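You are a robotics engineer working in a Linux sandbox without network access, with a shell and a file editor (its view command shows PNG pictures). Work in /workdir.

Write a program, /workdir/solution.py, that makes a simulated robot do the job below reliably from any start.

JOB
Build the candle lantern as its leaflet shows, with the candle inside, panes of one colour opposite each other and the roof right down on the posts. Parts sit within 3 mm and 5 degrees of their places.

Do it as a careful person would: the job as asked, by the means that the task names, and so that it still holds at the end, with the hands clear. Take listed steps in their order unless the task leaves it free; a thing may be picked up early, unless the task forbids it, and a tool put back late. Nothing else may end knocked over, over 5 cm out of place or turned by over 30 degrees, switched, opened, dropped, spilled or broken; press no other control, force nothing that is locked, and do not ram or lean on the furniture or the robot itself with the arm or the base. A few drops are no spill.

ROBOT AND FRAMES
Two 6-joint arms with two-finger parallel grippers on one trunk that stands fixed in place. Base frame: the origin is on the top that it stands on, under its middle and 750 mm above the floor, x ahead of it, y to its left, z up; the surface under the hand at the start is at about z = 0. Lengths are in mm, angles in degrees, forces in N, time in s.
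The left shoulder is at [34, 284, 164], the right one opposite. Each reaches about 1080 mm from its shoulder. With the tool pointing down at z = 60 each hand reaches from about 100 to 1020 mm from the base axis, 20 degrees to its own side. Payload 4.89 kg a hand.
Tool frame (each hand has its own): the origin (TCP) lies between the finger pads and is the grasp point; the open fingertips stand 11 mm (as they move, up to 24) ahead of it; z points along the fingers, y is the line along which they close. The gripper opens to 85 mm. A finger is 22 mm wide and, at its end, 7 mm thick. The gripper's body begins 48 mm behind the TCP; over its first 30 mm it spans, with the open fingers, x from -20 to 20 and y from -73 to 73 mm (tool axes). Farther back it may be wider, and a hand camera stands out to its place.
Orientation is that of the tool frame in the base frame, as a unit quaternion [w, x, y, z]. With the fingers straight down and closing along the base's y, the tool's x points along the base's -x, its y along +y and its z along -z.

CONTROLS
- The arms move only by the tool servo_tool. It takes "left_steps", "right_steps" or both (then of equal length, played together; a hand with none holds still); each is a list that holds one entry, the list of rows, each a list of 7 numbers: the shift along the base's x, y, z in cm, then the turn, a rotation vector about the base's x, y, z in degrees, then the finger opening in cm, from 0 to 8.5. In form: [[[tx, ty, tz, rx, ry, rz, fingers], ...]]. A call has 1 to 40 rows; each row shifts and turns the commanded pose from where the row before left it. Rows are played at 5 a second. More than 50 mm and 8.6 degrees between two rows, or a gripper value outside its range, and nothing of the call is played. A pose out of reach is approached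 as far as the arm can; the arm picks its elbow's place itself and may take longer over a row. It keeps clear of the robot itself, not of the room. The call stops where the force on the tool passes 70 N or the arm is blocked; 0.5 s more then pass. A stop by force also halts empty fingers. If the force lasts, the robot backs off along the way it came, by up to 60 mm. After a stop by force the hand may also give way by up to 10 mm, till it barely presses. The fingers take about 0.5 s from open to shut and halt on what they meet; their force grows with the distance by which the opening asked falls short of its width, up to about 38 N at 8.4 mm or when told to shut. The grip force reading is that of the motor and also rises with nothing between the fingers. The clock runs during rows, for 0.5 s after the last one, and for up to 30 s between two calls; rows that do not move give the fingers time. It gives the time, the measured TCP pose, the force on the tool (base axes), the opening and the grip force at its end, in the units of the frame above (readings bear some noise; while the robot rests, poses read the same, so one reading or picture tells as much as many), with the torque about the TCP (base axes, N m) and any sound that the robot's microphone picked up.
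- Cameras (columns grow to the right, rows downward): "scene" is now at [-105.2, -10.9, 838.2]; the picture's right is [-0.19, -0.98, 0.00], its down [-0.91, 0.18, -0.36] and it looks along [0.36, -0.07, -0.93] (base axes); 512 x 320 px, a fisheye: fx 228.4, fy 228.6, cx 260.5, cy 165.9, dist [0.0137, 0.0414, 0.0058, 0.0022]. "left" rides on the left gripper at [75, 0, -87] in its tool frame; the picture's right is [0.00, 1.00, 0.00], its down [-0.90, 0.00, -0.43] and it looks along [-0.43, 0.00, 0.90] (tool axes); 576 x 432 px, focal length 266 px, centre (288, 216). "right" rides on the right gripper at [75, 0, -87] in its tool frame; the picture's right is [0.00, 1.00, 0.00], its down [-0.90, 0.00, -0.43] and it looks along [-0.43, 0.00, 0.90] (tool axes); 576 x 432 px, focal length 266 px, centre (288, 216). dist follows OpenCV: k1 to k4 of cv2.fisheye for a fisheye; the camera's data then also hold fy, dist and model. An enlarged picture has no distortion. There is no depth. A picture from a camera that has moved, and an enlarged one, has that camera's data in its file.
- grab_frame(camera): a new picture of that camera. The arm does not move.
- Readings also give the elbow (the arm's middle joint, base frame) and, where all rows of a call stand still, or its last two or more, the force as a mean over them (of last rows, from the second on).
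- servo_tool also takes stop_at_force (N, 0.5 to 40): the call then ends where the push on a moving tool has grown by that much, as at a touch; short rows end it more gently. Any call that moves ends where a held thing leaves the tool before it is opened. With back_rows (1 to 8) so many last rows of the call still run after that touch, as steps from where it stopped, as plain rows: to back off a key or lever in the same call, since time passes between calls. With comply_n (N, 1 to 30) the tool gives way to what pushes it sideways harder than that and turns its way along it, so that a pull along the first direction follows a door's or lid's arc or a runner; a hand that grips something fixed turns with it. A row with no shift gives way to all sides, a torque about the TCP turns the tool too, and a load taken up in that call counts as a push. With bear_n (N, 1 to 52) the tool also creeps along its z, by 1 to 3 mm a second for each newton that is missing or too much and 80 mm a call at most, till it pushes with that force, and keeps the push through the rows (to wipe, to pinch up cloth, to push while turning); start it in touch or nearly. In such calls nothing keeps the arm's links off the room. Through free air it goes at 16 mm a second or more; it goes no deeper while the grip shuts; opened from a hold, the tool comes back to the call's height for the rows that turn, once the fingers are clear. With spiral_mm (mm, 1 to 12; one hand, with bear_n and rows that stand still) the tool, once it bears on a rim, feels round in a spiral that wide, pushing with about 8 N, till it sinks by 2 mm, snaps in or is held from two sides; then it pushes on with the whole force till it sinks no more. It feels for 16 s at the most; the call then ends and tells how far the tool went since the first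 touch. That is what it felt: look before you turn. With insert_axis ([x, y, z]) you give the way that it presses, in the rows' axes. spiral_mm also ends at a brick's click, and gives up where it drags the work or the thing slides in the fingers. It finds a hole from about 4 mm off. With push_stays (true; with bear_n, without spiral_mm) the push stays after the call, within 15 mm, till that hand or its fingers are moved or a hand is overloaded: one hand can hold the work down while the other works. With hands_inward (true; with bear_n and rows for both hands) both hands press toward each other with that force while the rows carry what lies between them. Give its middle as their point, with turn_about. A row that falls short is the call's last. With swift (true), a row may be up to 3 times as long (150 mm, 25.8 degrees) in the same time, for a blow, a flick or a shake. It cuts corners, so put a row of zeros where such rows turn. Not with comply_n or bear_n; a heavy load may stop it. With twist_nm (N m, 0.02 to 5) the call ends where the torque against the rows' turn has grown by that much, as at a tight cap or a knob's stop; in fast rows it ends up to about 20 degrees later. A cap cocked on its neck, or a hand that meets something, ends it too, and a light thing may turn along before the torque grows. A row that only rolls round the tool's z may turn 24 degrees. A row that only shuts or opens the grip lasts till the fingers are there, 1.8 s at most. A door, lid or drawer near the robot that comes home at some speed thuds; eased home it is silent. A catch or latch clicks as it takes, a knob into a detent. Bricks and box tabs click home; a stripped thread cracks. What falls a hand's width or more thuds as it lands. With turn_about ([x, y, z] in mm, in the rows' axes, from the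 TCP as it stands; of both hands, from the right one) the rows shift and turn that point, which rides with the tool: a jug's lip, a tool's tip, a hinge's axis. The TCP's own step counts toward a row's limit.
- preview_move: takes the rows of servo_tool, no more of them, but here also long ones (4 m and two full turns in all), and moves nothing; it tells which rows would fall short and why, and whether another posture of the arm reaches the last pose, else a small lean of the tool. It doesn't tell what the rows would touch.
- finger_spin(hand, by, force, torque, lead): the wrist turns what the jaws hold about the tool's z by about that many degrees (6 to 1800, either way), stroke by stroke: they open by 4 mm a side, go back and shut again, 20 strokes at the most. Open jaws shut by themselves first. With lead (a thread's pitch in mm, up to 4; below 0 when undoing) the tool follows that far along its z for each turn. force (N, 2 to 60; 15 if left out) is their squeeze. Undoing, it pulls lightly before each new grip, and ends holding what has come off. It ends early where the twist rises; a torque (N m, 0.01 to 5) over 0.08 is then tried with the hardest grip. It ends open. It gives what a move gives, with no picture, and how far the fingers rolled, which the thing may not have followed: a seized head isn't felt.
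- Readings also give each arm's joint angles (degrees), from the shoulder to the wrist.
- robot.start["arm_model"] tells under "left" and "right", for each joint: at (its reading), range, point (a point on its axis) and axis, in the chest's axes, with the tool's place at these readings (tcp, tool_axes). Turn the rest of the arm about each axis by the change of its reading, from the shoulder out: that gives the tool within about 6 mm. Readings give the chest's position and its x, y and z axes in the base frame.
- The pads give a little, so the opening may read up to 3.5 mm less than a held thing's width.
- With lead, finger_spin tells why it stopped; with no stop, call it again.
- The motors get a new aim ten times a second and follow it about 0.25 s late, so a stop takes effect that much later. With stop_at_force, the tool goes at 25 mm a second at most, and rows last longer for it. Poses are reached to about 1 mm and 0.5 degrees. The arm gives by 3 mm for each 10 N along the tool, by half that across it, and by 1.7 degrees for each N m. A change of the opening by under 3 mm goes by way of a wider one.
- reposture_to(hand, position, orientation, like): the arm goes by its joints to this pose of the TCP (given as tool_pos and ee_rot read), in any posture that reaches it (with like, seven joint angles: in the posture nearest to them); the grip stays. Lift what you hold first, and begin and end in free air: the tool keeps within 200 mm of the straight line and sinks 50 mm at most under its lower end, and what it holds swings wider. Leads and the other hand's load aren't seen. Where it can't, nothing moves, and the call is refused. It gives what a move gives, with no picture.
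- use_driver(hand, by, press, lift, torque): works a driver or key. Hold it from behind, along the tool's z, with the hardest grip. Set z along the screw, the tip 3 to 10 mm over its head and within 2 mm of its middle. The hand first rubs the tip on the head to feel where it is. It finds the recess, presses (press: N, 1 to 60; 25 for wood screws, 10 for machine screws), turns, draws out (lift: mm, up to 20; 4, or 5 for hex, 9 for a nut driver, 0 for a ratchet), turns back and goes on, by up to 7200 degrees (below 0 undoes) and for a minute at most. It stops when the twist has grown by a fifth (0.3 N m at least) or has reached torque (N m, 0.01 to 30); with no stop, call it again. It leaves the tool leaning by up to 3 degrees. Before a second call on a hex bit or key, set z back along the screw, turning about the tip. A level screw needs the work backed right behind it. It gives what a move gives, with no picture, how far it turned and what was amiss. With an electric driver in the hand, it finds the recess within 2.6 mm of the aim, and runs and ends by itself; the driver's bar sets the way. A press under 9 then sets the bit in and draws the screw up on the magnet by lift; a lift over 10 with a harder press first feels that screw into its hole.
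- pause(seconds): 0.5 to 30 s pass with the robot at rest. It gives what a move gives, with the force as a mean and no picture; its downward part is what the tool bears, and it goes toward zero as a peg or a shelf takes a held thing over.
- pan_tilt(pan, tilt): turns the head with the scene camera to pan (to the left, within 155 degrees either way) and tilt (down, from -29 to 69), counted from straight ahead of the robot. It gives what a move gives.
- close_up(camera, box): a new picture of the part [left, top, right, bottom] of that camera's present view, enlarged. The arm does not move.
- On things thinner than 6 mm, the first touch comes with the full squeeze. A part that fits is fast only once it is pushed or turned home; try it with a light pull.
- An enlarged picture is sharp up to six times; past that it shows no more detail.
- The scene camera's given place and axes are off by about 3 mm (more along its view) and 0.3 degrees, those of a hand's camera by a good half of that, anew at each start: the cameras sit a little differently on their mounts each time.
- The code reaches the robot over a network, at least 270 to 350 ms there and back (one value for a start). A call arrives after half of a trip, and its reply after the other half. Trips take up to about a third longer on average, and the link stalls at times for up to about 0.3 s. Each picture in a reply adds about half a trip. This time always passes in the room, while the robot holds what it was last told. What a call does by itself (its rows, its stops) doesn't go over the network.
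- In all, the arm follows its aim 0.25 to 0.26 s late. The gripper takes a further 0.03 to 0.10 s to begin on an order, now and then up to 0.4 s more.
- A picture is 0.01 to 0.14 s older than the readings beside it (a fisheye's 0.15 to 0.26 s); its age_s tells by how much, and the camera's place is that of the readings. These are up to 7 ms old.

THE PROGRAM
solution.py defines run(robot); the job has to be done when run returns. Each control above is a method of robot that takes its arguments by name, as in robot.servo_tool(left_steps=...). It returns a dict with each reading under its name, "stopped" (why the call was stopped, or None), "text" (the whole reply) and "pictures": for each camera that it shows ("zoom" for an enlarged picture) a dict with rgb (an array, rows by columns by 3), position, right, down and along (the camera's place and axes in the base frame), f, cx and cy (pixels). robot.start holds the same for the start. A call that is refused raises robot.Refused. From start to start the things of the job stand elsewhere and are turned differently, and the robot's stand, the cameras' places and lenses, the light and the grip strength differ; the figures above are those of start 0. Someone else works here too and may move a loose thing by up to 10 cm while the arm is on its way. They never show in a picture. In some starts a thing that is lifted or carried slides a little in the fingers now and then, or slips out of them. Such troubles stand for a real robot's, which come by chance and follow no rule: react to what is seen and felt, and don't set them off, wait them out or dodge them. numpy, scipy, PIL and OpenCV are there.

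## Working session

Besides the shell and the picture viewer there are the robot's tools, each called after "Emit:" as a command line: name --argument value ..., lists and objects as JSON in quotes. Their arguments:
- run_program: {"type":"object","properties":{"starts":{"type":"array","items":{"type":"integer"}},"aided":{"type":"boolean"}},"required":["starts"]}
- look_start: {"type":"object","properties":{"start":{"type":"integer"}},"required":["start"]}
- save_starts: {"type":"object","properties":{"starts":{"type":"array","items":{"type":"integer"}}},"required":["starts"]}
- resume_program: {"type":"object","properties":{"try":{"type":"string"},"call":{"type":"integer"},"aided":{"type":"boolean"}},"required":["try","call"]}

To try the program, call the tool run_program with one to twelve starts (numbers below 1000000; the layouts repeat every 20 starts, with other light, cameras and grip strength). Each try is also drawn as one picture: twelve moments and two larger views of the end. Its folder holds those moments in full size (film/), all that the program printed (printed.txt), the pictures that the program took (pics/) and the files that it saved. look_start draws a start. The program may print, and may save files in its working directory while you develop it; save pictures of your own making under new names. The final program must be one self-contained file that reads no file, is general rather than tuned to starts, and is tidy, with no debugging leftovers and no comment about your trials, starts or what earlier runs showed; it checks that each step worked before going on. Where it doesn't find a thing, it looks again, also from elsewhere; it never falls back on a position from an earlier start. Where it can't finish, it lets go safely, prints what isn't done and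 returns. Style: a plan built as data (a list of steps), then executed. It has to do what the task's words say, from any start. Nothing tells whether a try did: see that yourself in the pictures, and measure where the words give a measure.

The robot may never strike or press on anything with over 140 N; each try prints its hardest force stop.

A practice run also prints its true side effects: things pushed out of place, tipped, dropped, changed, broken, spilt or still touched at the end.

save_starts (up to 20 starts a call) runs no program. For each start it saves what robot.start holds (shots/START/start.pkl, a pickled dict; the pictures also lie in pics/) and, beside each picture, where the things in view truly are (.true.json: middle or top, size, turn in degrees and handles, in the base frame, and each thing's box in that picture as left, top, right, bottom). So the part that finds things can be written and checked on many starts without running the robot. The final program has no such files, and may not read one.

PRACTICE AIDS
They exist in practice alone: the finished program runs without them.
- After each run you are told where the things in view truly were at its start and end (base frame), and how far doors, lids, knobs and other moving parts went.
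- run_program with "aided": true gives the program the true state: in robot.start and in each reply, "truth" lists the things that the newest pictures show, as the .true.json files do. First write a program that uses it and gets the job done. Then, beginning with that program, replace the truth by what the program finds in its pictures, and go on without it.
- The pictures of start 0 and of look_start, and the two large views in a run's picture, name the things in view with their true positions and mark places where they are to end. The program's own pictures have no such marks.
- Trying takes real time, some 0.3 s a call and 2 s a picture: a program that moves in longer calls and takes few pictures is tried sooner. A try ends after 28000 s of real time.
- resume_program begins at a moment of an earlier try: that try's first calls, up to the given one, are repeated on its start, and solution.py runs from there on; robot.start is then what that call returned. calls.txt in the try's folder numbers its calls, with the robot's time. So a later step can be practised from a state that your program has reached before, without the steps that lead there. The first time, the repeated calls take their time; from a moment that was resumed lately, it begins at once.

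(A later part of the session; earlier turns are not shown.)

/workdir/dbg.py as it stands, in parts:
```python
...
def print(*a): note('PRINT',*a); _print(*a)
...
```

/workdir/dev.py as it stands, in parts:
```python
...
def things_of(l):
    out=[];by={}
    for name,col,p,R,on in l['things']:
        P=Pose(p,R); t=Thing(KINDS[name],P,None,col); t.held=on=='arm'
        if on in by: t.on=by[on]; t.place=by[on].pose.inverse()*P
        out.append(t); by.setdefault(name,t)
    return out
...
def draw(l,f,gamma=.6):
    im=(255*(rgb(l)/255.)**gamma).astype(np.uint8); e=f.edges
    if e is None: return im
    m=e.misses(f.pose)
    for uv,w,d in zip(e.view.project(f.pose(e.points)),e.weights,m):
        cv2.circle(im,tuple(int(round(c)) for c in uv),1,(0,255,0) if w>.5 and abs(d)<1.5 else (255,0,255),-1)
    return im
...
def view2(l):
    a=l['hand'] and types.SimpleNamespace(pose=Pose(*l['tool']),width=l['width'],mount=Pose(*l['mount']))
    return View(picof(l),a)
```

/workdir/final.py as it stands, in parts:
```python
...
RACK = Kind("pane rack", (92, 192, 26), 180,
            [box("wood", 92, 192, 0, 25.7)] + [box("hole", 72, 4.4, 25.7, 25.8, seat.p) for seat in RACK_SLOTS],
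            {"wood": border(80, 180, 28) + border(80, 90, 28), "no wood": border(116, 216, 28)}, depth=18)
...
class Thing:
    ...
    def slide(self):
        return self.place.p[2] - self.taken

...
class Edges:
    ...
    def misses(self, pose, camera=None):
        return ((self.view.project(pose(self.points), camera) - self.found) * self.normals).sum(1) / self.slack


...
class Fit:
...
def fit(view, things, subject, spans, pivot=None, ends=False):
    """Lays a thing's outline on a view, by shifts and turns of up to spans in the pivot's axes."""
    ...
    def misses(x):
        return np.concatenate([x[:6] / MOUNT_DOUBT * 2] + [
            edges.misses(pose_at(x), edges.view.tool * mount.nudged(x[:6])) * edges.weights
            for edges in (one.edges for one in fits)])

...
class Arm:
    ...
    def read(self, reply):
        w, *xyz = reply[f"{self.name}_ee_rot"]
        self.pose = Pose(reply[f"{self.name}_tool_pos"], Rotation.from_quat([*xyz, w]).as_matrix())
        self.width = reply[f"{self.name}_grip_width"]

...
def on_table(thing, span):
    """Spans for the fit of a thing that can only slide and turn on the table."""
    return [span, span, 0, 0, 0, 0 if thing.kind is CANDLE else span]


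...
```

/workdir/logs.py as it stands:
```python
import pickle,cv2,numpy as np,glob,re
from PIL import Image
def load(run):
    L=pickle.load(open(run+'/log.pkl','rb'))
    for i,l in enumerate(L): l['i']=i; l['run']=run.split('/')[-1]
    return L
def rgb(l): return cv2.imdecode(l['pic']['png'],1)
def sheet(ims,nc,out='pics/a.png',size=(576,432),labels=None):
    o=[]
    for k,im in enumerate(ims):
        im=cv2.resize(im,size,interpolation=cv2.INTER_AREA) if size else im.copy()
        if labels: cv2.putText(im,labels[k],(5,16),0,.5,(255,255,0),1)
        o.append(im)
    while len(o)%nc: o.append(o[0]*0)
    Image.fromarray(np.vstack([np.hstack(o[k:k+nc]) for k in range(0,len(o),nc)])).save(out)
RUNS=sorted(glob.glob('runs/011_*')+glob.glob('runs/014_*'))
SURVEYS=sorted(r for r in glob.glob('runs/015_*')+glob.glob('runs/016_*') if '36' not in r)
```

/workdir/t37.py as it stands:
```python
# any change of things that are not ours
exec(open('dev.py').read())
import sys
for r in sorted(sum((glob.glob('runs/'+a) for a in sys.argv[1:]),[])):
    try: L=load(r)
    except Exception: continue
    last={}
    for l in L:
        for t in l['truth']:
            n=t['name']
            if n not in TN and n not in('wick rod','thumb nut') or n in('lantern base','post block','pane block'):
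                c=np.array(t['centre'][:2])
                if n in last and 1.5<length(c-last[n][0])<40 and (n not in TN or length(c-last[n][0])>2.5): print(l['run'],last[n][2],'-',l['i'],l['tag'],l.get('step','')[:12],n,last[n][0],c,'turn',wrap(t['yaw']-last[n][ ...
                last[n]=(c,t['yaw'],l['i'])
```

Emit:
run_program --starts '[143,161,201,203,200,202,204,205,206,207,209,212]' --aided true

```text
start 143: the program ran to its end; ended at 705 s after 447 calls; force stops 0; side effects: none; picture: runs/029_start143/film.png
truly, at the start (base frame, mm): lantern base middle [170.0, 19.0, 14.0], turned 77.0 degrees; lantern post middle [348.0, 179.0, 69.0], turned -85.0 degrees; lantern post middle [343.0, 239.0, 69.0], turned -85.0 degrees; lantern post middle [283.0, 234.0, 69.0], turned -85.0 degrees; lantern post middle [288.0, 174.0, 69.0], turned -85.0 degrees; lantern pane middle [171.0, -254.0, 56.0], turned -69.0 degrees; lantern pane middle [216.0, -236.0, 56.0], turned -69.0 degrees; lantern pane middle [305.0, -202.0, 56.0], turned -69.0 degrees; lantern pane middle [261.0, -219.0, 56.0], turned -69.0 degrees; lantern candle middle [51.0, -165.0, 28.0], turned 172.0 degrees; lantern roof middle [174.0, 211.0, 32.0], turned 80.0 degrees; lantern leaflet middle [463.0, -86.0, 133.0], turned -91.0 degrees; post block middle [315.0, 206.0, 14.0], turned -85.0 degrees; pane block middle [238.0, -228.0, 13.0], turned -69.0 degrees; taper rack leaflet middle [489.0, 670.0, 133.0], turned -90.0 degrees; rod block middle [240.0, 445.0, 20.0], turned -90.0 degrees
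truly, at the end (base frame, mm): lantern base middle [170.0, 19.0, 14.0], turned 77.0 degrees; lantern post middle [140.0, 67.0, 69.0], turned -104.0 degrees; lantern post middle [218.0, 49.0, 69.0], turned -103.0 degrees; lantern post middle [121.0, -11.0, 69.0], turned -104.0 degrees; lantern post middle [199.0, -29.0, 69.0], turned -103.0 degrees; lantern pane middle [208.0, 9.0, 76.0], turned -104.0 degrees; lantern pane middle [160.0, -20.0, 76.0], turned -14.0 degrees; lantern pane middle [131.0, 28.0, 76.0], turned 76.0 degrees; lantern pane middle [179.0, 57.0, 76.0], turned -13.0 degrees; lantern candle middle [169.0, 20.0, 51.0], turned -136.0 degrees; lantern roof middle [169.0, 19.0, 152.0], turned -14.0 degrees; wick rod middle [269.0, 416.0, 71.0], turned 90.0 degrees; lantern leaflet middle [463.0, -86.0, 133.0], turned -91.0 degrees; wick rod middle [267.0, 472.0, 71.0], turned 90.0 degrees; wick rod middle [213.0, 418.0, 71.0], turned 90.0 degrees; post block middle [315.0, 207.0, 14.0], turned -85.0 degrees
The lantern is built.

start 161: the program ran to its end; ended at 778 s after 489 calls; force stops 0; side effects: none; picture: runs/029_start161/film.png
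truly, at the start (base frame, mm): lantern base middle [224.0, -156.0, 14.0], turned 69.0 degrees; lantern post middle [409.0, 89.0, 69.0], turned -99.0 degrees; lantern post middle [418.0, 148.0, 69.0], turned -99.0 degrees; lantern post middle [359.0, 157.0, 69.0], turned -99.0 degrees; lantern post middle [349.0, 98.0, 69.0], turned -99.0 degrees; lantern pane middle [236.0, -364.0, 56.0], turned -67.0 degrees; lantern pane middle [325.0, -327.0, 56.0], turned -67.0 degrees; lantern pane middle [280.0, -345.0, 56.0], turned -67.0 degrees; lantern candle middle [22.0, -205.0, 28.0], turned -174.0 degrees; lantern roof middle [244.0, 40.0, 32.0], turned -174.0 degrees; lantern leaflet middle [509.0, -206.0, 133.0], turned -81.0 degrees; post block middle [384.0, 123.0, 14.0], turned -99.0 degrees; pane block middle [258.0, -354.0, 13.0], turned -67.0 degrees; wick rod middle [263.0, 318.0, 71.0], turned 90.0 degrees; wick rod middle [317.0, 372.0, 71.0], turned 90.0 degrees
truly, at the end (base frame, mm): lantern base middle [224.0, -156.0, 14.0], turned 69.0 degrees; lantern post middle [172.0, -179.0, 69.0], turned 159.0 degrees; lantern post middle [247.0, -207.0, 69.0], turned -111.0 degrees; lantern post middle [201.0, -104.0, 69.0], turned -111.0 degrees; lantern post middle [275.0, -133.0, 69.0], turned -111.0 degrees; lantern pane middle [186.0, -141.0, 76.0], turned -111.0 degrees; lantern candle middle [224.0, -156.0, 51.0], turned 159.0 degrees; lantern roof middle [223.0, -156.0, 152.0], turned 159.0 degrees; wick rod middle [319.0, 316.0, 71.0], turned 90.0 degrees; lantern leaflet middle [509.0, -206.0, 133.0], turned -81.0 degrees; wick rod middle [317.0, 372.0, 71.0], turned 90.0 degrees; wick rod middle [263.0, 318.0, 71.0], turned 90.0 degrees;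 wick rod middle [261.0, 372.0, 71.0], turned 90.0 degrees; rod block middle [290.0, 345.0, 20.0], turned -90.0 degrees; pane block middle [292.0, -343.0, 13.0], turned -68.0 degrees; post block middle [384.0, 123.0, 14.0], turned -99.0 degrees
amber pane 1 between the posts: no arm had room for it
The lantern is built.

start 201: the program ran to its end; ended at 874 s after 563 calls; force stops 0; side effects: none; picture: runs/029_start201/film.png
truly, at the start (base frame, mm): lantern base middle [224.0, -156.0, 14.0], turned 69.0 degrees; lantern post middle [409.0, 89.0, 69.0], turned -99.0 degrees; lantern post middle [418.0, 148.0, 69.0], turned -99.0 degrees; lantern post middle [359.0, 157.0, 69.0], turned -99.0 degrees; lantern post middle [349.0, 98.0, 69.0], turned -99.0 degrees; lantern pane middle [236.0, -364.0, 56.0], turned -67.0 degrees; lantern pane middle [325.0, -327.0, 56.0], turned -67.0 degrees; lantern pane middle [280.0, -345.0, 56.0], turned -67.0 degrees; lantern candle middle [22.0, -205.0, 28.0], turned -174.0 degrees; lantern roof middle [244.0, 40.0, 32.0], turned -174.0 degrees; lantern leaflet middle [509.0, -206.0, 133.0], turned -81.0 degrees; post block middle [384.0, 123.0, 14.0], turned -99.0 degrees; pane block middle [258.0, -354.0, 13.0], turned -67.0 degrees; wick rod middle [319.0, 316.0, 71.0], turned 90.0 degrees; wick rod middle [263.0, 318.0, 71.0], turned 90.0 degrees; wick rod middle [317.0, 372.0, 71.0], turned 90.0 degrees
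truly, at the end (base frame, mm): lantern base middle [224.0, -156.0, 14.0], turned 69.0 degrees; lantern post middle [172.0, -179.0, 69.0], turned 159.0 degrees; lantern post middle [247.0, -208.0, 69.0], turned -111.0 degrees; lantern post middle [201.0, -104.0, 69.0], turned -111.0 degrees; lantern post middle [276.0, -133.0, 69.0], turned -111.0 degrees; lantern pane middle [187.0, -141.0, 76.0], turned -111.0 degrees; lantern pane middle [261.0, -170.0, 76.0], turned 69.0 degrees; lantern candle middle [224.0, -155.0, 51.0], turned 168.0 degrees; lantern roof middle [224.0, -156.0, 152.0], turned 159.0 degrees; wick rod middle [319.0, 316.0, 71.0], turned 90.0 degrees; lantern leaflet middle [509.0, -206.0, 133.0], turned -81.0 degrees; wick rod middle [317.0, 372.0, 71.0], turned 90.0 degrees; wick rod middle [263.0, 318.0, 71.0], turned 90.0 degrees; wick rod middle [261.0, 372.0, 71.0], turned 90.0 degrees; rod block middle [290.0, 345.0, 20.0], turned -90.0 degrees; pane block middle [291.0, -344.0, 13.0], turned -68.0 degrees
amber pane 1 between the posts: no arm had room for it
amber pane 2 between the posts: the pane slid in the fingers
blue pane 1 between the posts: the pane slid in the fingers
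The lantern is built.

start 203: the program ran to its end; ended at 750 s after 463 calls; force stops 0; side effects: none; picture: runs/029_start203/film.png
truly, at the start (base frame, mm): lantern base middle [170.0, 19.0, 14.0], turned 77.0 degrees; lantern post middle [348.0, 179.0, 69.0], turned -85.0 degrees; lantern post middle [343.0, 239.0, 69.0], turned -85.0 degrees; lantern post middle [283.0, 234.0, 69.0], turned -85.0 degrees; lantern post middle [288.0, 174.0, 69.0], turned -85.0 degrees; lantern pane middle [171.0, -254.0, 56.0], turned -69.0 degrees; lantern pane middle [216.0, -236.0, 56.0], turned -69.0 degrees; lantern pane middle [305.0, -202.0, 56.0], turned -69.0 degrees; lantern pane middle [261.0, -219.0, 56.0], turned -69.0 degrees; lantern candle middle [51.0, -165.0, 28.0], turned 172.0 degrees; lantern roof middle [174.0, 211.0, 32.0], turned 80.0 degrees; lantern leaflet middle [463.0, -86.0, 133.0], turned -91.0 degrees; wick rod middle [269.0, 416.0, 71.0], turned 90.0 degrees; post block middle [315.0, 206.0, 14.0], turned -85.0 degrees; wick rod middle [267.0, 472.0, 71.0], turned 90.0 degrees; wick rod middle [213.0, 418.0, 71.0], turned 90.0 degrees
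truly, at the end (base frame, mm): lantern base middle [170.0, 19.0, 14.0], turned 77.0 degrees; lantern post middle [140.0, 68.0, 69.0], turned -103.0 degrees; lantern post middle [218.0, 49.0, 69.0], turned -103.0 degrees; lantern post middle [121.0, -10.0, 69.0], turned -103.0 degrees; lantern post middle [199.0, -29.0, 69.0], turned -103.0 degrees; lantern pane middle [209.0, 10.0, 76.0], turned -103.0 degrees; lantern pane middle [160.0, -19.0, 76.0], turned -14.0 degrees; lantern pane middle [131.0, 29.0, 76.0], turned 76.0 degrees; lantern pane middle [179.0, 58.0, 76.0], turned -13.0 degrees; lantern candle middle [169.0, 18.0, 51.0], turned -124.0 degrees; lantern roof middle [170.0, 19.0, 152.0], turned -14.0 degrees; wick rod middle [269.0, 416.0, 71.0], turned 90.0 degrees; lantern leaflet middle [463.0, -86.0, 133.0], turned -91.0 degrees; wick rod middle [267.0, 472.0, 71.0], turned 90.0 degrees; wick rod middle [213.0, 418.0, 71.0], turned 90.0 degrees; post block middle [316.0, 206.0, 14.0], turned -85.0 degrees
The lantern is built.

start 200: the program ran to its end; ended at 771 s after 480 calls; force stops 0; side effects: none; picture: runs/029_start200/film.png
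truly, at the start (base frame, mm): lantern base middle [313.0, -35.0, 14.0], turned 158.0 degrees; lantern post middle [357.0, 99.0, 69.0], turned -91.0 degrees; lantern post middle [358.0, 159.0, 69.0], turned -91.0 degrees; lantern post middle [298.0, 159.0, 69.0], turned -91.0 degrees; lantern post middle [297.0, 99.0, 69.0], turned -91.0 degrees; lantern pane middle [177.0, -305.0, 56.0], turned -82.0 degrees; lantern pane middle [225.0, -298.0, 56.0], turned -82.0 degrees; lantern pane middle [320.0, -286.0, 56.0], turned -82.0 degrees; lantern pane middle [272.0, -292.0, 56.0], turned -82.0 degrees; lantern candle middle [188.0, -136.0, 28.0], turned -6.0 degrees; lantern roof middle [154.0, 138.0, 32.0], turned 171.0 degrees; lantern leaflet middle [595.0, -35.0, 133.0], turned -89.0 degrees; pane block middle [248.0, -295.0, 13.0], turned -82.0 degrees; post block middle [328.0, 129.0, 14.0], turned -91.0 degrees
truly, at the end (base frame, mm): lantern base middle [313.0, -35.0, 14.0], turned 158.0 degrees; lantern post middle [336.0, -87.0, 69.0], turned -112.0 degrees; lantern post middle [261.0, -58.0, 69.0], turned -112.0 degrees; lantern post middle [291.0, 17.0, 69.0], turned -112.0 degrees; lantern post middle [365.0, -13.0, 69.0], turned -112.0 degrees; lantern pane middle [276.0, -20.0, 76.0], turned 68.0 degrees; lantern pane middle [299.0, -73.0, 76.0], turned 159.0 degrees; lantern pane middle [351.0, -49.0, 76.0], turned 68.0 degrees; lantern pane middle [328.0, 2.0, 76.0], turned -21.0 degrees; lantern candle middle [314.0, -35.0, 51.0], turned -16.0 degrees; lantern roof middle [312.0, -35.0, 152.0], turned 68.0 degrees; wick rod middle [369.0, 366.0, 71.0], turned 90.0 degrees; wick rod middle [367.0, 422.0, 71.0], turned 90.0 degrees; wick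 rod middle [313.0, 368.0, 71.0], turned 90.0 degrees; wick rod middle [311.0, 422.0, 71.0], turned 90.0 degrees; rod block middle [340.0, 395.0, 20.0], turned -90.0 degrees
blue pane 2 between the posts: the pane slid in the fingers
The lantern is built.

start 202: the program ran to its end; ended at 746 s after 455 calls; force stops 0; side effects: none; picture: runs/029_start202/film.png
truly, at the start (base frame, mm): lantern base middle [387.0, -57.0, 14.0], turned 111.0 degrees; lantern post middle [402.0, 104.0, 69.0], turned -80.0 degrees; lantern post middle [392.0, 163.0, 69.0], turned -80.0 degrees; lantern post middle [333.0, 153.0, 69.0], turned -80.0 degrees; lantern post middle [343.0, 94.0, 69.0], turned -80.0 degrees; lantern pane middle [310.0, -305.0, 56.0], turned -116.0 degrees; lantern pane middle [354.0, -326.0, 56.0], turned -116.0 degrees; lantern pane middle [440.0, -367.0, 56.0], turned -116.0 degrees; lantern pane middle [397.0, -346.0, 56.0], turned -116.0 degrees; lantern candle middle [200.0, -170.0, 28.0], turned 65.0 degrees; lantern roof middle [174.0, 33.0, 32.0], turned 38.0 degrees; lantern leaflet middle [610.0, -52.0, 133.0], turned -88.0 degrees; post block middle [367.0, 129.0, 14.0], turned -80.0 degrees; pane block middle [375.0, -336.0, 13.0], turned -116.0 degrees; wick rod middle [419.0, 316.0, 71.0], turned 90.0 degrees; wick rod middle [363.0, 318.0, 71.0], turned 90.0 degrees
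truly, at the end (base frame, mm): lantern base middle [387.0, -57.0, 14.0], turned 111.0 degrees; lantern post middle [439.0, -80.0, 69.0], turned -69.0 degrees; lantern post middle [336.0, -34.0, 69.0], turned -69.0 degrees; lantern post middle [364.0, -109.0, 69.0], turned -70.0 degrees; lantern post middle [410.0, -5.0, 69.0], turned -69.0 degrees; lantern pane middle [401.0, -94.0, 76.0], turned -159.0 degrees; lantern pane middle [350.0, -71.0, 76.0], turned 111.0 degrees; lantern candle middle [387.0, -57.0, 51.0], turned 61.0 degrees; lantern roof middle [387.0, -56.0, 152.0], turned 21.0 degrees; wick rod middle [419.0, 316.0, 71.0], turned 90.0 degrees; wick rod middle [417.0, 372.0, 71.0], turned 90.0 degrees; wick rod middle [363.0, 318.0, 71.0], turned 90.0 degrees; wick rod middle [361.0, 372.0, 71.0], turned 90.0 degrees; rod block middle [390.0, 345.0, 20.0], turned -90.0 degrees; pane block middle [375.0, -336.0, 13.0], turned -116.0 degrees; lantern leaflet middle [610.0, -52.0, 133.0], turned -88.0 degrees
The lantern is built.

start 204: the program ran to its end; ended at 702 s after 444 calls; force stops 0; side effects: none; picture: runs/029_start204/film.png
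truly, at the start (base frame, mm): lantern base middle [366.0, -112.0, 14.0], turned -26.0 degrees; lantern post middle [445.0, 103.0, 69.0], turned -66.0 degrees; lantern post middle [420.0, 157.0, 69.0], turned -66.0 degrees; lantern post middle [365.0, 133.0, 69.0], turned -66.0 degrees; lantern post middle [390.0, 78.0, 69.0], turned -66.0 degrees; lantern pane middle [331.0, -300.0, 56.0], turned -96.0 degrees; lantern pane middle [379.0, -305.0, 56.0], turned -96.0 degrees; lantern pane middle [475.0, -315.0, 56.0], turned -96.0 degrees; lantern pane middle [427.0, -310.0, 56.0], turned -96.0 degrees; lantern candle middle [240.0, -192.0, 28.0], turned -146.0 degrees; lantern roof middle [231.0, 112.0, 32.0], turned -84.0 degrees; wick rod middle [419.0, 316.0, 71.0], turned 90.0 degrees; lantern leaflet middle [643.0, -101.0, 133.0], turned -88.0 degrees; post block middle [405.0, 118.0, 14.0], turned -66.0 degrees; wick rod middle [363.0, 318.0, 71.0], turned 90.0 degrees; wick rod middle [417.0, 372.0, 71.0], turned 90.0 degrees
truly, at the end (base frame, mm): lantern base middle [366.0, -112.0, 14.0], turned -26.0 degrees; lantern post middle [385.0, -165.0, 69.0], turned -116.0 degrees; lantern post middle [313.0, -130.0, 69.0], turned -116.0 degrees; lantern post middle [348.0, -58.0, 69.0], turned -116.0 degrees; lantern post middle [420.0, -94.0, 69.0], turned -116.0 degrees; lantern pane middle [331.0, -94.0, 76.0], turned -117.0 degrees; lantern pane middle [349.0, -147.0, 76.0], turned 153.0 degrees; lantern candle middle [366.0, -112.0, 51.0], turned -166.0 degrees; lantern roof middle [366.0, -110.0, 152.0], turned -117.0 degrees; wick rod middle [419.0, 316.0, 71.0], turned 90.0 degrees; wick rod middle [417.0, 372.0, 71.0], turned 90.0 degrees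; wick rod middle [363.0, 318.0, 71.0], turned 90.0 degrees; wick rod middle [361.0, 372.0, 71.0], turned 90.0 degrees; rod block middle [390.0, 345.0, 20.0], turned -90.0 degrees; pane block middle [402.0, -308.0, 13.0], turned -97.0 degrees; lantern leaflet middle [643.0, -101.0, 133.0], turned -88.0 degrees
The lantern is built.

start 205: the program ran to its end; ended at 692 s after 445 calls; force stops 0; side effects: none; picture: runs/029_start205/film.png
truly, at the start (base frame, mm): lantern base middle [402.0, -76.0, 14.0], turned -9.0 degrees; lantern post middle [401.0, 164.0, 69.0], turned -127.0 degrees; lantern post middle [437.0, 212.0, 69.0], turned -127.0 degrees; lantern post middle [388.0, 248.0, 69.0], turned -127.0 degrees; lantern post middle [353.0, 200.0, 69.0], turned -127.0 degrees; lantern pane middle [273.0, -253.0, 56.0], turned -78.0 degrees; lantern pane middle [320.0, -243.0, 56.0], turned -78.0 degrees; lantern pane middle [414.0, -223.0, 56.0], turned -78.0 degrees; lantern pane middle [367.0, -233.0, 56.0], turned -78.0 degrees; lantern candle middle [166.0, -104.0, 28.0], turned -80.0 degrees; lantern roof middle [102.0, 112.0, 32.0], turned -1.0 degrees; lantern leaflet middle [587.0, -10.0, 133.0], turned -91.0 degrees; post block middle [395.0, 206.0, 14.0], turned -127.0 degrees; pane block middle [343.0, -238.0, 13.0], turned -78.0 degrees
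truly, at the end (base frame, mm): lantern base middle [402.0, -76.0, 14.0], turned -9.0 degrees; lantern post middle [356.0, -109.0, 69.0], turned -99.0 degrees; lantern post middle [435.0, -122.0, 69.0], turned -100.0 degrees; lantern post middle [448.0, -43.0, 69.0], turned -99.0 degrees; lantern post middle [369.0, -30.0, 69.0], turned -100.0 degrees; lantern pane middle [363.0, -69.0, 76.0], turned 80.0 degrees; lantern pane middle [396.0, -115.0, 76.0], turned -10.0 degrees; lantern pane middle [442.0, -82.0, 76.0], turned 80.0 degrees; lantern pane middle [408.0, -37.0, 76.0], turned -9.0 degrees; lantern candle middle [401.0, -75.0, 51.0], turned -83.0 degrees; lantern roof middle [403.0, -76.0, 152.0], turned -100.0 degrees; wick rod middle [369.0, 416.0, 71.0], turned 90.0 degrees; wick rod middle [313.0, 418.0, 71.0], turned 90.0 degrees; wick rod middle [367.0, 472.0, 71.0], turned 90.0 degrees; wick rod middle [311.0, 472.0, 71.0], turned 90.0 degrees; post block middle [395.0, 206.0, 14.0], turned -127.0 degrees
The lantern is built.

start 206: the program ran to its end; ended at 704 s after 455 calls; force stops 0; side effects: none; picture: runs/029_start206/film.png
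truly, at the start (base frame, mm): lantern base middle [311.0, 25.0, 14.0], turned -13.0 degrees; lantern post middle [410.0, 225.0, 69.0], turned -59.0 degrees; lantern post middle [379.0, 277.0, 69.0], turned -59.0 degrees; lantern post middle [328.0, 245.0, 69.0], turned -59.0 degrees; lantern post middle [359.0, 194.0, 69.0], turned -59.0 degrees; lantern pane middle [334.0, -231.0, 56.0], turned -96.0 degrees; lantern pane middle [382.0, -236.0, 56.0], turned -96.0 degrees; lantern pane middle [477.0, -246.0, 56.0], turned -96.0 degrees; lantern pane middle [429.0, -241.0, 56.0], turned -96.0 degrees; lantern candle middle [251.0, -95.0, 28.0], turned 119.0 degrees; lantern roof middle [148.0, 70.0, 32.0], turned 106.0 degrees; lantern leaflet middle [625.0, -25.0, 133.0], turned -89.0 degrees; wick rod middle [419.0, 416.0, 71.0], turned 90.0 degrees; wick rod middle [363.0, 418.0, 71.0], turned 90.0 degrees; pane block middle [405.0, -238.0, 13.0], turned -96.0 degrees; wick rod middle [417.0, 472.0, 71.0], turned 90.0 degrees
truly, at the end (base frame, mm): lantern base middle [311.0, 25.0, 14.0], turned -13.0 degrees; lantern post middle [341.0, -22.0, 69.0], turned -103.0 degrees; lantern post middle [281.0, 73.0, 69.0], turned -103.0 degrees; lantern post middle [359.0, 56.0, 69.0], turned -102.0 degrees; lantern post middle [263.0, -5.0, 69.0], turned -103.0 degrees; lantern pane middle [272.0, 34.0, 76.0], turned -102.0 degrees; lantern pane middle [302.0, -13.0, 76.0], turned 167.0 degrees; lantern pane middle [350.0, 17.0, 76.0], turned -103.0 degrees; lantern pane middle [320.0, 64.0, 76.0], turned 168.0 degrees; lantern candle middle [311.0, 26.0, 51.0], turned 118.0 degrees; lantern roof middle [311.0, 26.0, 152.0], turned 78.0 degrees; wick rod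 middle [419.0, 416.0, 71.0], turned 90.0 degrees; wick rod middle [363.0, 418.0, 71.0], turned 90.0 degrees; wick rod middle [361.0, 472.0, 71.0], turned 90.0 degrees; pane block middle [404.0, -238.0, 13.0], turned -96.0 degrees; post block middle [369.0, 236.0, 14.0], turned -58.0 degrees
The lantern is built.

start 207: the program ran to its end; ended at 704 s after 442 calls; force stops 0; side effects: none; picture: runs/029_start207/film.png
truly, at the start (base frame, mm): lantern base middle [284.0, -32.0, 14.0], turned 49.0 degrees; lantern post middle [413.0, 101.0, 69.0], turned -112.0 degrees; lantern post middle [436.0, 156.0, 69.0], turned -112.0 degrees; lantern post middle [380.0, 179.0, 69.0], turned -112.0 degrees; lantern post middle [358.0, 123.0, 69.0], turned -112.0 degrees; lantern pane middle [288.0, -209.0, 56.0], turned -125.0 degrees; lantern pane middle [328.0, -237.0, 56.0], turned -125.0 degrees; lantern pane middle [407.0, -292.0, 56.0], turned -125.0 degrees; lantern pane middle [367.0, -264.0, 56.0], turned -125.0 degrees; lantern candle middle [160.0, -69.0, 28.0], turned -28.0 degrees; lantern roof middle [143.0, 151.0, 32.0], turned -58.0 degrees; lantern leaflet middle [585.0, -56.0, 133.0], turned -92.0 degrees; post block middle [397.0, 140.0, 14.0], turned -112.0 degrees; pane block middle [348.0, -251.0, 13.0], turned -125.0 degrees; rod block middle [340.0, 445.0, 20.0], turned -90.0 degrees
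truly, at the end (base frame, mm): lantern base middle [284.0, -32.0, 14.0], turned 49.0 degrees; lantern post middle [288.0, -88.0, 69.0], turned -131.0 degrees; lantern post middle [341.0, -28.0, 69.0], turned -131.0 degrees; lantern post middle [280.0, 25.0, 69.0], turned -131.0 degrees; lantern post middle [228.0, -36.0, 69.0], turned -131.0 degrees; lantern pane middle [314.0, -59.0, 76.0], turned -131.0 degrees; lantern pane middle [258.0, -62.0, 76.0], turned 139.0 degrees; lantern pane middle [254.0, -5.0, 76.0], turned -131.0 degrees; lantern pane middle [311.0, -2.0, 76.0], turned 139.0 degrees; lantern candle middle [284.0, -31.0, 51.0], turned 27.0 degrees; lantern roof middle [284.0, -32.0, 152.0], turned -131.0 degrees; wick rod middle [369.0, 416.0, 71.0], turned 90.0 degrees; wick rod middle [313.0, 418.0, 71.0], turned 90.0 degrees; wick rod middle [367.0, 472.0, 71.0], turned 90.0 degrees; wick rod middle [311.0, 472.0, 71.0], turned 90.0 degrees; pane block middle [347.0, -250.0, 13.0], turned -125.0 degrees
The lantern is built.

start 209: the program ran to its end; ended at 691 s after 441 calls; force stops 0; side effects: none; picture: runs/029_start209/film.png
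truly, at the start (base frame, mm): lantern base middle [412.0, -20.0, 14.0], turned 141.0 degrees; lantern post middle [433.0, 210.0, 69.0], turned -84.0 degrees; lantern post middle [427.0, 270.0, 69.0], turned -84.0 degrees; lantern post middle [368.0, 264.0, 69.0], turned -84.0 degrees; lantern post middle [374.0, 204.0, 69.0], turned -84.0 degrees; lantern pane middle [298.0, -194.0, 56.0], turned -109.0 degrees; lantern pane middle [343.0, -210.0, 56.0], turned -109.0 degrees; lantern pane middle [434.0, -242.0, 56.0], turned -109.0 degrees; lantern pane middle [388.0, -226.0, 56.0], turned -109.0 degrees; lantern candle middle [195.0, -4.0, 28.0], turned 58.0 degrees; lantern roof middle [210.0, 226.0, 32.0], turned -60.0 degrees; wick rod middle [419.0, 416.0, 71.0], turned 90.0 degrees; lantern leaflet middle [623.0, 13.0, 133.0], turned -85.0 degrees; wick rod middle [363.0, 418.0, 71.0], turned 90.0 degrees; pane block middle [366.0, -218.0, 13.0], turned -109.0 degrees; post block middle [400.0, 237.0, 14.0], turned -84.0 degrees
truly, at the end (base frame, mm): lantern base middle [412.0, -20.0, 14.0], turned 141.0 degrees; lantern post middle [418.0, -76.0, 69.0], turned -129.0 degrees; lantern post middle [468.0, -14.0, 69.0], turned -129.0 degrees; lantern post middle [406.0, 36.0, 69.0], turned -129.0 degrees; lantern post middle [356.0, -26.0, 69.0], turned -128.0 degrees; lantern pane middle [381.0, 5.0, 76.0], turned -128.0 degrees; lantern pane middle [388.0, -51.0, 76.0], turned 141.0 degrees; lantern pane middle [443.0, -45.0, 76.0], turned -129.0 degrees; lantern pane middle [436.0, 11.0, 76.0], turned 141.0 degrees; lantern candle middle [411.0, -20.0, 51.0], turned 55.0 degrees; lantern roof middle [412.0, -20.0, 152.0], turned -129.0 degrees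; wick rod middle [419.0, 416.0, 71.0], turned 90.0 degrees; wick rod middle [363.0, 418.0, 71.0], turned 90.0 degrees; wick rod middle [361.0, 472.0, 71.0], turned 90.0 degrees; post block middle [400.0, 237.0, 14.0], turned -84.0 degrees; pane block middle [365.0, -218.0, 13.0], turned -109.0 degrees
The lantern is built.

start 212: the program ran to its end; ended at 735 s after 446 calls; force stops 0; side effects: none; picture: runs/029_start212/film.png
truly, at the start (base frame, mm): lantern base middle [369.0, -26.0, 14.0], turned -123.0 degrees; lantern post middle [403.0, 194.0, 69.0], turned -87.0 degrees; lantern post middle [399.0, 253.0, 69.0], turned -87.0 degrees; lantern post middle [340.0, 250.0, 69.0], turned -87.0 degrees; lantern post middle [343.0, 190.0, 69.0], turned -87.0 degrees; lantern pane middle [256.0, -265.0, 56.0], turned -86.0 degrees; lantern pane middle [303.0, -261.0, 56.0], turned -86.0 degrees; lantern pane middle [399.0, -254.0, 56.0], turned -86.0 degrees; lantern pane middle [351.0, -258.0, 56.0], turned -86.0 degrees; lantern candle middle [122.0, -96.0, 28.0], turned -124.0 degrees; lantern roof middle [87.0, 136.0, 32.0], turned 121.0 degrees; lantern leaflet middle [597.0, -59.0, 133.0], turned -92.0 degrees; pane block middle [327.0, -259.0, 13.0], turned -86.0 degrees; post block middle [371.0, 222.0, 14.0], turned -87.0 degrees; wick rod middle [313.0, 418.0, 71.0], turned 90.0 degrees
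truly, at the end (base frame, mm): lantern base middle [369.0, -26.0, 14.0], turned -123.0 degrees; lantern post middle [380.0, -82.0, 69.0], turned -123.0 degrees; lantern post middle [424.0, -15.0, 69.0], turned -123.0 degrees; lantern post middle [357.0, 29.0, 69.0], turned -123.0 degrees; lantern post middle [313.0, -38.0, 69.0], turned -123.0 degrees; lantern pane middle [335.0, -4.0, 76.0], turned 57.0 degrees; lantern pane middle [346.0, -60.0, 76.0], turned -33.0 degrees; lantern pane middle [402.0, -49.0, 76.0], turned 57.0 degrees; lantern pane middle [390.0, 7.0, 76.0], turned -33.0 degrees; lantern candle middle [369.0, -27.0, 51.0], turned -122.0 degrees; lantern roof middle [368.0, -26.0, 152.0], turned 147.0 degrees; wick rod middle [369.0, 416.0, 71.0], turned 90.0 degrees; wick rod middle [313.0, 418.0, 71.0], turned 90.0 degrees; wick rod middle [367.0, 472.0, 71.0], turned 90.0 degrees; wick rod middle [311.0, 472.0, 71.0], turned 90.0 degrees; post block middle [372.0, 222.0, 14.0], turned -87.0 degrees
The lantern is built.
```

```bash
cd /workdir && python3 t28.py 029 2>&1 | cut -c1-170 | head -70; for d in runs/029_*; do echo -n "$d $(grep -c REFUSED $d/notes.txt) $(tail -1 $d/notes.txt); "; done; echo; python3 t37.py '029_*' 2>&1 | tail
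```

```text
start143 10 tr=0.78 te=1.3 cf=0.6 cm=1.1 ck=0.8 cz=5.5 roof=0.4 
     #4.3 post [-0.2 -0.2  2.6] t0 fit[-0.   1.2] 1.0 used 0.0
     #8.2 pane [-0.1 -0.2  5.9] t0 fit[-0.   5.7] 0.8 used 5.7
start161 11 tr=0.77 te=1.0 cf=0.6 cm=1.3 ck=0.9 cz=6.7 roof=1.0 
     [46 t=434] PRINT amber pane 1 between the posts: no arm had room for it
start200 11 tr=0.69 te=1.3 cf=0.6 cm=1.2 ck=0.8 cz=5.1 roof=1.7 
     #7.2 pane [ 0.2 -0.2  5.4] t1 fit[-0.   5.4] 0.8 used 5.4
     #9.1L pane [ 0.7 -0.3 18.1] t0 fit[ 0.  18.8] 1.0 used 18.8
     [68 t=620] PRINT blue pane 2 between the posts: the pane slid in the fingers
     #10.2 pane [-0.4  0.5 -0.1] t0 fit[-0.  -0.6] 0.4 used 0.0
start201 13 tr=0.56 te=1.1 cf=0.5 cm=1.4 ck=0.8 cz=6.9 roof=0.0 
     #1.1L candle [ 0.9 -0.6  0.3] t0 fit[0.  0.7] 0.4 used 0.0
     [46 t=434] PRINT amber pane 1 between the posts: no arm had room for it
     #8.1L pane [ 0.7  0.6 24.1] t0 fit[-0.  24.6] 1.0 used 24.6
     [60 t=554] PRINT amber pane 2 between the posts: the pane slid in the fingers
     #9.2 pane [0.7 0.2 6.8] t0 fit[0.  6.2] 0.8 used 6.2
     #10.1L pane [ 0.3  0.4 17.8] t0 fit[ 0.  17.3] 1.0 used 17.3
     [74 t=665] PRINT blue pane 1 between the posts: the pane slid in the fingers
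start202 10 tr=0.75 te=1.1 cf=0.6 cm=0.6 ck=0.8 cz=5.5 roof=0.8 
     [28 t=258]  JAM post [ 0.2 -0.1 17.7] [0.  0.3 0.1]
     #4.2 post [ 1.2 -0.1  2.4] t0 fit[0. 2.] 1.0 used 2.0
     #6.2 pane [ 0.2 -0.8  4.3] t0 fit[0.  4.5] 1.0 used 4.5
     #6.3 pane [ 1.1 -0.1 -0.9] t0 fit[-0.  -0.2] 1.0 used 0.2
start203 10 tr=0.76 te=1.7 cf=0.6 cm=0.9 ck=0.9 cz=6.4 roof=1.0 
     #1.3 candle [-0.2 -0.3  0.7] t0 fit[0.  0.8] 0.4 used 0.0
     [56 t=515]  JAM pane [-0.3 -0.6 99. ] [-0.5  0.8  0. ]
     #7.4 pane [ 0.6  0.1 -0.2] t0 fit[1.3 0. ] 1.0 used 1.3
start204 10 tr=0.74 te=1.3 cf=0.7 cm=0.7 ck=0.9 cz=3.3 roof=0.7 
start205 10 tr=0.72 te=1.2 cf=0.6 cm=0.7 ck=0.9 cz=2.3 roof=1.1 
start206 10 tr=0.79 te=1.1 cf=0.6 cm=0.7 ck=0.9 cz=4.8 roof=0.7 
     #2.2 post [0.6 0.1 2.1] t0 fit[-0.   2.1] 1.0 used 2.1
     #2.3 post [ 1.   0.  -0.7] t0 fit[ 0.  -0.1] 1.0 used 0.1
     [28 t=236]  JAM post [ 0.  -0.7 17. ] [-0.7  0.2  1.4]
     #3.4 post [-0.5 -0.3  0.4] t0 fit[-1.3  0. ] 1.0 used 1.3
     #8.2 pane [-0.6  0.6  7.5] t0 fit[-0.   6.8] 1.0 used 6.8
     #8.3 pane [-0.4 -0.4  0.3] t0 fit[0.  0.1] 1.0 used 0.1
     #9.2 pane [-0.1 -0.2  6.6] t0 fit[-0.   6.7] 1.0 used 6.7
start207 10 tr=0.78 te=1.3 cf=0.6 cm=0.8 ck=0.8 cz=5.5 roof=0.3 
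     #10.3 roof [-0.4 -0.1  0.3] t0 fit[-0.   0.3] 0.4 used 0.0
start209 10 tr=0.78 te=1.0 cf=0.6 cm=0.8 ck=0.9 cz=6.3 roof=0.3 
     #10.2 roof [ 0.3 -0.3  0.1] t0 fit[0.  0.7] 0.4 used 0.0
start212 10 tr=0.65 te=1.3 cf=0.6 cm=0.7 ck=0.9 cz=5.4 roof=0.9 
     #2.2 post [0.3 0.2 4.4] t0 fit[0. 4.] 1.0 used 4.0
     #2.3 post [1.3 0.  0.3] t0 fit[-0.  -0.1] 1.0 used 0.1
     #9.2 pane [ 0.1 -0.6  3.5] t0 fit[0.  3.3] 1.0 used 3.3
     #9.3 pane [0.8 0.1 0.1] t0 fit[-0.   0.2] 1.0 used 0.2
runs/029_start143 0 [78 t=705] cpu 55.5; runs/029_start161 18 [84 t=778] cpu 66.7; runs/029_start200 0 [85 t=770] cpu 64.2; runs/029_start201 18 [98 t=874] cpu 79.2; runs/029_start202 0 [79 t=746] cpu 53.7; runs/029_start203 0 [79 t=750] cpu 56.1; runs/029_start204 0 [78 t=702] cpu 53.2; runs/029_start205 0 [78 t=692] cpu 51.3; runs/029_start206 0 [79 t=704] cpu 55.0; runs/029_start207 0 [78 t=704] cpu 55.2; runs/029_start209 0 [78 t=691] cpu 51.9; runs/029_start212 0 [78 t=735] cpu 53.6; 
029_start161 46 - 50 take amber pane 1 pane block [ 258. -354.] [ 293. -343.] turn -1.0
029_start201 46 - 50 take amber pane 1 pane block [ 258. -354.] [ 292. -344.] turn -1.0
```

```bash
cd /workdir && python3 - <<'EOF'
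import glob,re,collections
rows=[]
n=0
for f in sorted(glob.glob('runs/0[12][0-9]_*/notes.txt')):
    if int(f[5:8])<20: continue
    n+=1
    for l in open(f):
        m=re.search(r'slide(L?) (\w+) lean (-?\d+) true \[\s*(\S+)\s+(\S+)\s+(\S+?)\s*\] tilt (\S+)',l)
        if m and abs(float(m[6]))>4.5: rows.append((m[1],m[2],float(m[6]),m[7],f[5:-10],m[3]))
print(n)
for k in ('L',''):
    for kind in ('candle','post','pane','roof'):
        print(k or 'carry',kind,sorted(round(r[2]) for r in rows if r[0]==k and r[1]==kind))
print([r for r in rows if r[0]=='' and r[2]>9])
EOF
grep -h PRINT runs/02[3-9]_*/notes.txt | sed 's/.*PRINT//' | sed 's/^[^:]*://' | sort | uniq -c | sort -rn | cut -c1-120
```

```text
60
L candle [25]
L post [5, 7, 23, 24]
L pane [16, 18, 18, 18, 19, 24, 24, 24, 24, 24]
L roof []
carry candle [5, 8]
carry post [22]
carry pane [-29, -22, -14, -13, -13, -12, -11, -9, -9, 5, 5, 5, 6, 6, 6, 6, 6, 6, 7, 7, 8, 24, 26]
carry roof [-8, -7, -7, -7, -7, -7, -7, -7, -7, -7, -7, -7, -7, -7, -7, -7, -7, -7, -7, -7, -7, -7, -7, -7, -7, -7, -7, -7, -7, -7, -7, -7, -7, -7, -7, -6, -6, -6, -6, -6, 6]
[('', 'pane', 26.2, '0', '023_start101', '0'), ('', 'post', 22.3, '0', '023_start111', '0'), ('', 'pane', 24.0, '0', '023_start123', '1')]
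     55  The lantern is built.
     17  no arm had room for it
     15  the left arm stopped short: out of reach
      8  the pane slid in the fingers
      7  no clear way for the right arm
      4  the pane does not go into its seat
      4  the candle has moved
      2  the roof has moved
      2  the right arm cannot make way
      2  amber pane 1 between the posts; amber pane 2 between the posts; blue pane 1 between the posts; blue pane 2 betw
      1  the post slid in the fingers
      1  the fingers missed the pane
      1  the candle slid in the fingers
      1  roof down on the posts
      1  candle into the round recess; post 1 into a corner socket; post 2 into a corner socket; post 3 into a corner so
      1  blue pane 2 between the posts; roof down on the posts
```

```bash
cd /workdir && python3 - <<'EOF'
import glob,re
out=[]
for f in sorted(glob.glob('runs/02[5-9]_*/notes.txt')):
    for l in open(f):
        m=re.search(r'track (\w+) +(\w+) \[(\S+), (\S+)\] (\d+)',l)
        if m and max(float(m[3]),float(m[4]))<0.72: out.append((max(float(m[3]),float(m[4])),f[5:-10],l.strip()[:110]))
for o in sorted(out)[:25]: print(*o)
out=[]
for f in sorted(glob.glob('runs/02[5-9]_*/notes.txt')):
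    for l in open(f):
        m=re.search(r' (check|confirm) +(\w+) (\S+) ',l)
        if m and 'track' not in l and float(m[3])<(0.75 if m[1]=='check' else .55): out.append((m[1],float(m[3]),f[5:-10],l.strip()[:110]))
for o in sorted(out)[:25]: print(*o)
EOF
```

```text
0.56 029_start201 [64 t=578]  track take  rack [0.56, 0.56] 385 moved 2.0 err [-0.6  0.2 -0. ] yaw -0.1 tilt 0
0.62 029_start201 [57 t=527]  track take  rack [0.62, 0.62] 383 moved 0.6 err [-0.3  0.3 -0. ] yaw -0.1 tilt 0
0.62 029_start201 [71 t=640]  track take  rack [0.62, 0.62] 434 moved 0.6 err [-0.9  0.2 -0. ] yaw -0.1 tilt 0
0.62 029_start201 [85 t=753]  track take  rack [0.62, 0.61] 501 moved 0.5 err [-0.4 -0.4 -0. ] yaw -0.2 tilt 0
0.65 025_start143 [68 t=565]  track take  rack [0.65, 0.65] 500 moved 0.2 err [ 0.3  0.3 -0. ] yaw -0.0 tilt 0
0.65 029_start212 [58 t=538]  track take  rack [0.64, 0.65] 458 moved 0.5 err [0.7 0.2 0. ] yaw 0.3 tilt 0
0.66 029_start212 [65 t=603]  track take  rack [0.66, 0.65] 500 moved 0.8 err [ 0.9 -0.6  0. ] yaw 0.5 tilt 0
0.67 026_start157 [44 t=388]  track take  rack [0.65, 0.67] 258 moved 2.8 err [-1.5 -0.2  0. ] yaw 0.1 tilt 0
0.67 026_start188 [51 t=425]  track take  rack [0.66, 0.67] 382 moved 0.2 err [-0.1 -0.4 -0. ] yaw -0.3 tilt 0
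0.68 025_start143 [61 t=511]  track take  rack [0.68, 0.67] 458 moved 0.2 err [ 0.3  0.1 -0. ] yaw 0.2 tilt 0
0.68 025_start163 [62 t=544]  track take  rack [0.68, 0.67] 431 moved 0.1 err [ 0.6 -0.   0. ] yaw 0.3 tilt 0
0.69 025_start163 [55 t=475]  track take  rack [0.69, 0.69] 362 moved 0.6 err [ 0.5 -0.1  0. ] yaw 0.1 tilt 0
0.69 029_start200 [51 t=461]  track take  rack [0.69, 0.69] 360 moved 0.5 err [0.8 0.  0. ] yaw -0.2 tilt 0
0.7 025_start157 [48 t=715]  track take  rack [0.7, 0.7] 254 moved 0.7 err [ 0.2 -0.7  0. ] yaw 0.1 tilt 0
0.7 029_start212 [44 t=400]  track take  rack [0.7, 0.7] 277 moved 2.2 err [0.5 0.5 0. ] yaw 0.2 tilt 0
0.71 025_start121 [37 t=312]  track take block [0.71, 0.7] 372 moved 0.3 err [-0.1  0.1  0. ] yaw -0.3 tilt 0
0.71 025_start163 [69 t=604]  track take  rack [0.71, 0.7] 501 moved 0.3 err [0.6 0.3 0. ] yaw 0.2 tilt 0
0.71 029_start201 [44 t=410]  track take  rack [0.71, 0.69] 280 moved 1.9 err [ 0.3  0.3 -0. ] yaw -0.6 tilt 0
check 0.7 026_start190 [36 t=307]  check post 0.7 [ 0.5 -0.2  0.5] err [-0.  -0.1 -0.5] yaw -0.1 tilt 0
confirm 0.0 025_start136 [81 t=934]  confirm roof 0.0 0.1
confirm 0.0 025_start151 [10 t=80]  confirm andle 0.0 0.4
confirm 0.5 025_start121 [80 t=712]  confirm roof 0.5 1.0
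confirm 0.5 025_start161 [80 t=716]  confirm roof 0.5 0.5
confirm 0.5 025_start163 [71 t=618]  confirm  rack 0.5 0.3
confirm 0.5 026_start157 [74 t=663]  confirm roof 0.5 0.5
confirm 0.5 026_start188 [74 t=625]  confirm roof 0.5 0.5
confirm 0.5 029_start201 [59 t=544]  confirm  rack 0.5 0.3
```

```bash
cd /workdir && cat t36.py | head -40; cat dev.py | head -60
```

```text
exec(open('dev.py').read())
import sys
ims=[];lab=[]
for a in sys.argv[1:]:
    r,i=a.split(':'); L=load(glob.glob(f'runs/{r}')[0]); l=L[int(i)]
    T=things_of(l); part=[t for t in T if t.held][0]; v=view2(l); kept=part.place; F=[]
    for s in range(0,37,6):
        part.place=kept.shifted(v.tool.R[:,2]*s); F.append(fit(v,T,part,[0,0,3.5,0,0,0],v.tool,ends=True))
    print(a,part.colour,[(round(float(((f.pose.p-kept.p)@v.tool.R)[2]),1),round(float(f.support),2),round(float(f.contrast),2)) for f in F])
    ims+=[draw(l,F[0]),draw(l,max(F,key=lambda f:f.contrast))]
sheet(ims,2)
import glob,time
for f in sorted(glob.glob('src/[a-i]_*.py')): exec(open(f).read())
from logs import *
KINDS={k.name:k for k in (BASE,BLOCK,RACK,CANDLE,POST,PANE,ROOF)}
TN={'lantern base':BASE,'post block':BLOCK,'pane block':RACK,'lantern candle':CANDLE,'lantern roof':ROOF,'lantern post':POST,'lantern pane':PANE}
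def picof(l): return dict(l['pic'],rgb=rgb(l))
import types
def arm_of(l,mounts=None):
    if not l['hand']: return None
    return types.SimpleNamespace(pose=Pose(*l['tool']),width=l['width'],mount=(mounts or {}).get(l['hand'],CAMERA_MOUNT))
def view_of(l,mounts=None): return View(picof(l),arm_of(l,mounts))
def things_of(l):
    out=[];by={}
    for name,col,p,R,on in l['things']:
        P=Pose(p,R); t=Thing(KINDS[name],P,None,col); t.held=on=='arm'
        if on in by: t.on=by[on]; t.place=by[on].pose.inverse()*P
        out.append(t); by.setdefault(name,t)
    return out
def truth_pose(l,kind,near):
    c=[t for t in l['truth'] if TN.get(t['name']) is kind]
    if not c: return None
    t=min(c,key=lambda t:length(np.array(t['centre'][:2])-near[:2]))
    return upright(*t['centre'][:2],t['foot_top_z'][0],t['yaw'])
def draw(l,f,gamma=.6):
    im=(255*(rgb(l)/255.)**gamma).astype(np.uint8); e=f.edges
    if e is None: return im
    m=e.misses(f.pose)
    for uv,w,d in zip(e.view.project(f.pose(e.points)),e.weights,m):
        cv2.circle(im,tuple(int(round(c)) for c in uv),1,(0,255,0) if w>.5 and abs(d)<1.5 else (255,0,255),-1)
    return im
def mounts_of(L,verbose=False):
    M={}
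    for h in('left','right'):
        C=[l for l in L if l['tag']=='cal' and l['hand']==h]
        if not C: continue
        M[h]=CAMERA_MOUNT; T=things_of(C[0]); p0=T[0].pose
        for span in (8,2):
            F=[fit(view_of(l,M),T,T[0],[span,span,0,0,0,span*.6]) for l in C]
            M[h],T[0].place=adjust_mount(CAMERA_MOUNT,F); d=CAMERA_MOUNT.inverse()*M[h]; p=T[0].place
        if verbose:
            print(L[0]['run'],h,np.round([f.support for f in F],2),np.round(d.p,1),np.round(turn_vector(d.R),2),'base',np.round(p.p-p0.p,2)[:2],round(p.yaw-p0.yaw,2),
                 [round(float(np.median(abs(f.edges.misses(p,f.edges.view.tool*M[h])))),2) for f in F])
    return M
import os
def all_mounts(redo=False):
    if redo or not os.path.exists('mounts.pkl'):
        pickle.dump({r:{h:(m.p,m.R) for h,m in mounts_of(load(r),True).items()} for r in RUNS},open('mounts.pkl','wb'))
    return {r:{h:Pose(*m) for h,m in M.items()} for r,M in pickle.load(open('mounts.pkl','rb')).items()}
def truth_things(L):
    d={}
    for l in L:
        for t in l['truth']: d.setdefault(t['name'],{})[tuple(t['centre'])]=t
    T={k:list(v.values()) for k,v in d.items()}; tp=lambda t: upright(*t['centre'][:2],0,t['yaw'])
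    mean=lambda n: upright(*np.mean([t['centre'][:2] for t in T[n]],0),0,T[n][0]['yaw'])
    base=Thing(BASE,tp(T['lantern base'][0])); block=Thing(BLOCK,mean('lantern post'))
    rack=Thing(RACK,tp(T['pane block'][0]) if 'pane block' in T else mean('lantern pane'))
    return [base,block,rack,Thing(CANDLE,tp(T['lantern candle'][0])),Thing(ROOF,tp(T['lantern roof'][0]))]+[Thing(POST,s,block) for s in BLOCK_SOCKETS]+[Thing(PANE,s,rack,c) for s,c in zip(RACK_SLOTS,('amber','blue','blue','amber'))]
ST=pickle.load(open('shots/0/start.pkl','rb'))
def arms_of(l):
    A=[Arm(types.SimpleNamespace(start=ST),n) for n in('left','right')]
```

```bash
cd /workdir && sed -n 60,90p dev.py; cat > t38.py <<'EOF'
exec(open('dev.py').read())
import sys
ims=[]
for a in sys.argv[1:]:
    r,i=a.split(':'); L=load(glob.glob(f'runs/{r}')[0]); l=L[int(i)]
    T=things_of(l); part=[t for t in T if t.kind is RACK][0]; v=view2(l)
    f=fit(v,T,part,on_table(part,2)); e=f.edges; ok=(e.weights>.5)&(abs(e.misses(f.pose))<1.5)
    print(a,round(f.support,2),{s:(int((e.stuffs==s).sum()),round(float(ok[e.stuffs==s].mean()),2)) for s in set(e.stuffs)})
    ims+=[draw(l,f)]
sheet(ims,2)
EOF
python3 t38.py 029_start201:64 029_start201:85 029_start212:58 025_start143:68
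```

```text
    A=[Arm(types.SimpleNamespace(start=ST),n) for n in('left','right')]
    for a,p in zip(A,l['arms']): a.pose=Pose(*p); a.width=85
    return A
def chart_of(L,idx=(0,1,2)):
    c=Chart()
    for i in idx: c.add(view_of(L[i]),arms_of(L[i]))
    return c

def view2(l):
    a=l['hand'] and types.SimpleNamespace(pose=Pose(*l['tool']),width=l['width'],mount=Pose(*l['mount']))
    return View(picof(l),a)
029_start201:64 0.56 {np.str_('wood'): (228, 0.49), np.str_('hole'): (156, 0.66)}
029_start201:85 0.62 {np.str_('wood'): (254, 0.44), np.str_('hole'): (247, 0.81)}
029_start212:58 0.64 {np.str_('wood'): (245, 0.43), np.str_('hole'): (213, 0.89)}
025_start143:68 0.65 {np.str_('wood'): (253, 0.6), np.str_('hole'): (247, 0.7)}
```

```bash
cd /workdir && grep -n "def sheet" -A12 logs.py
```

```text
8:def sheet(ims,nc,out='pics/a.png',size=(576,432),labels=None):
9-    o=[]
10-    for k,im in enumerate(ims):
11-        im=cv2.resize(im,size,interpolation=cv2.INTER_AREA) if size else im.copy()
12-        if labels: cv2.putText(im,labels[k],(5,16),0,.5,(255,255,0),1)
13-        o.append(im)
14-    while len(o)%nc: o.append(o[0]*0)
15-    Image.fromarray(np.vstack([np.hstack(o[k:k+nc]) for k in range(0,len(o),nc)])).save(out)
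16-RUNS=sorted(glob.glob('runs/011_*')+glob.glob('runs/014_*'))
17-SURVEYS=sorted(r for r in glob.glob('runs/015_*')+glob.glob('runs/016_*') if '36' not in r)
```

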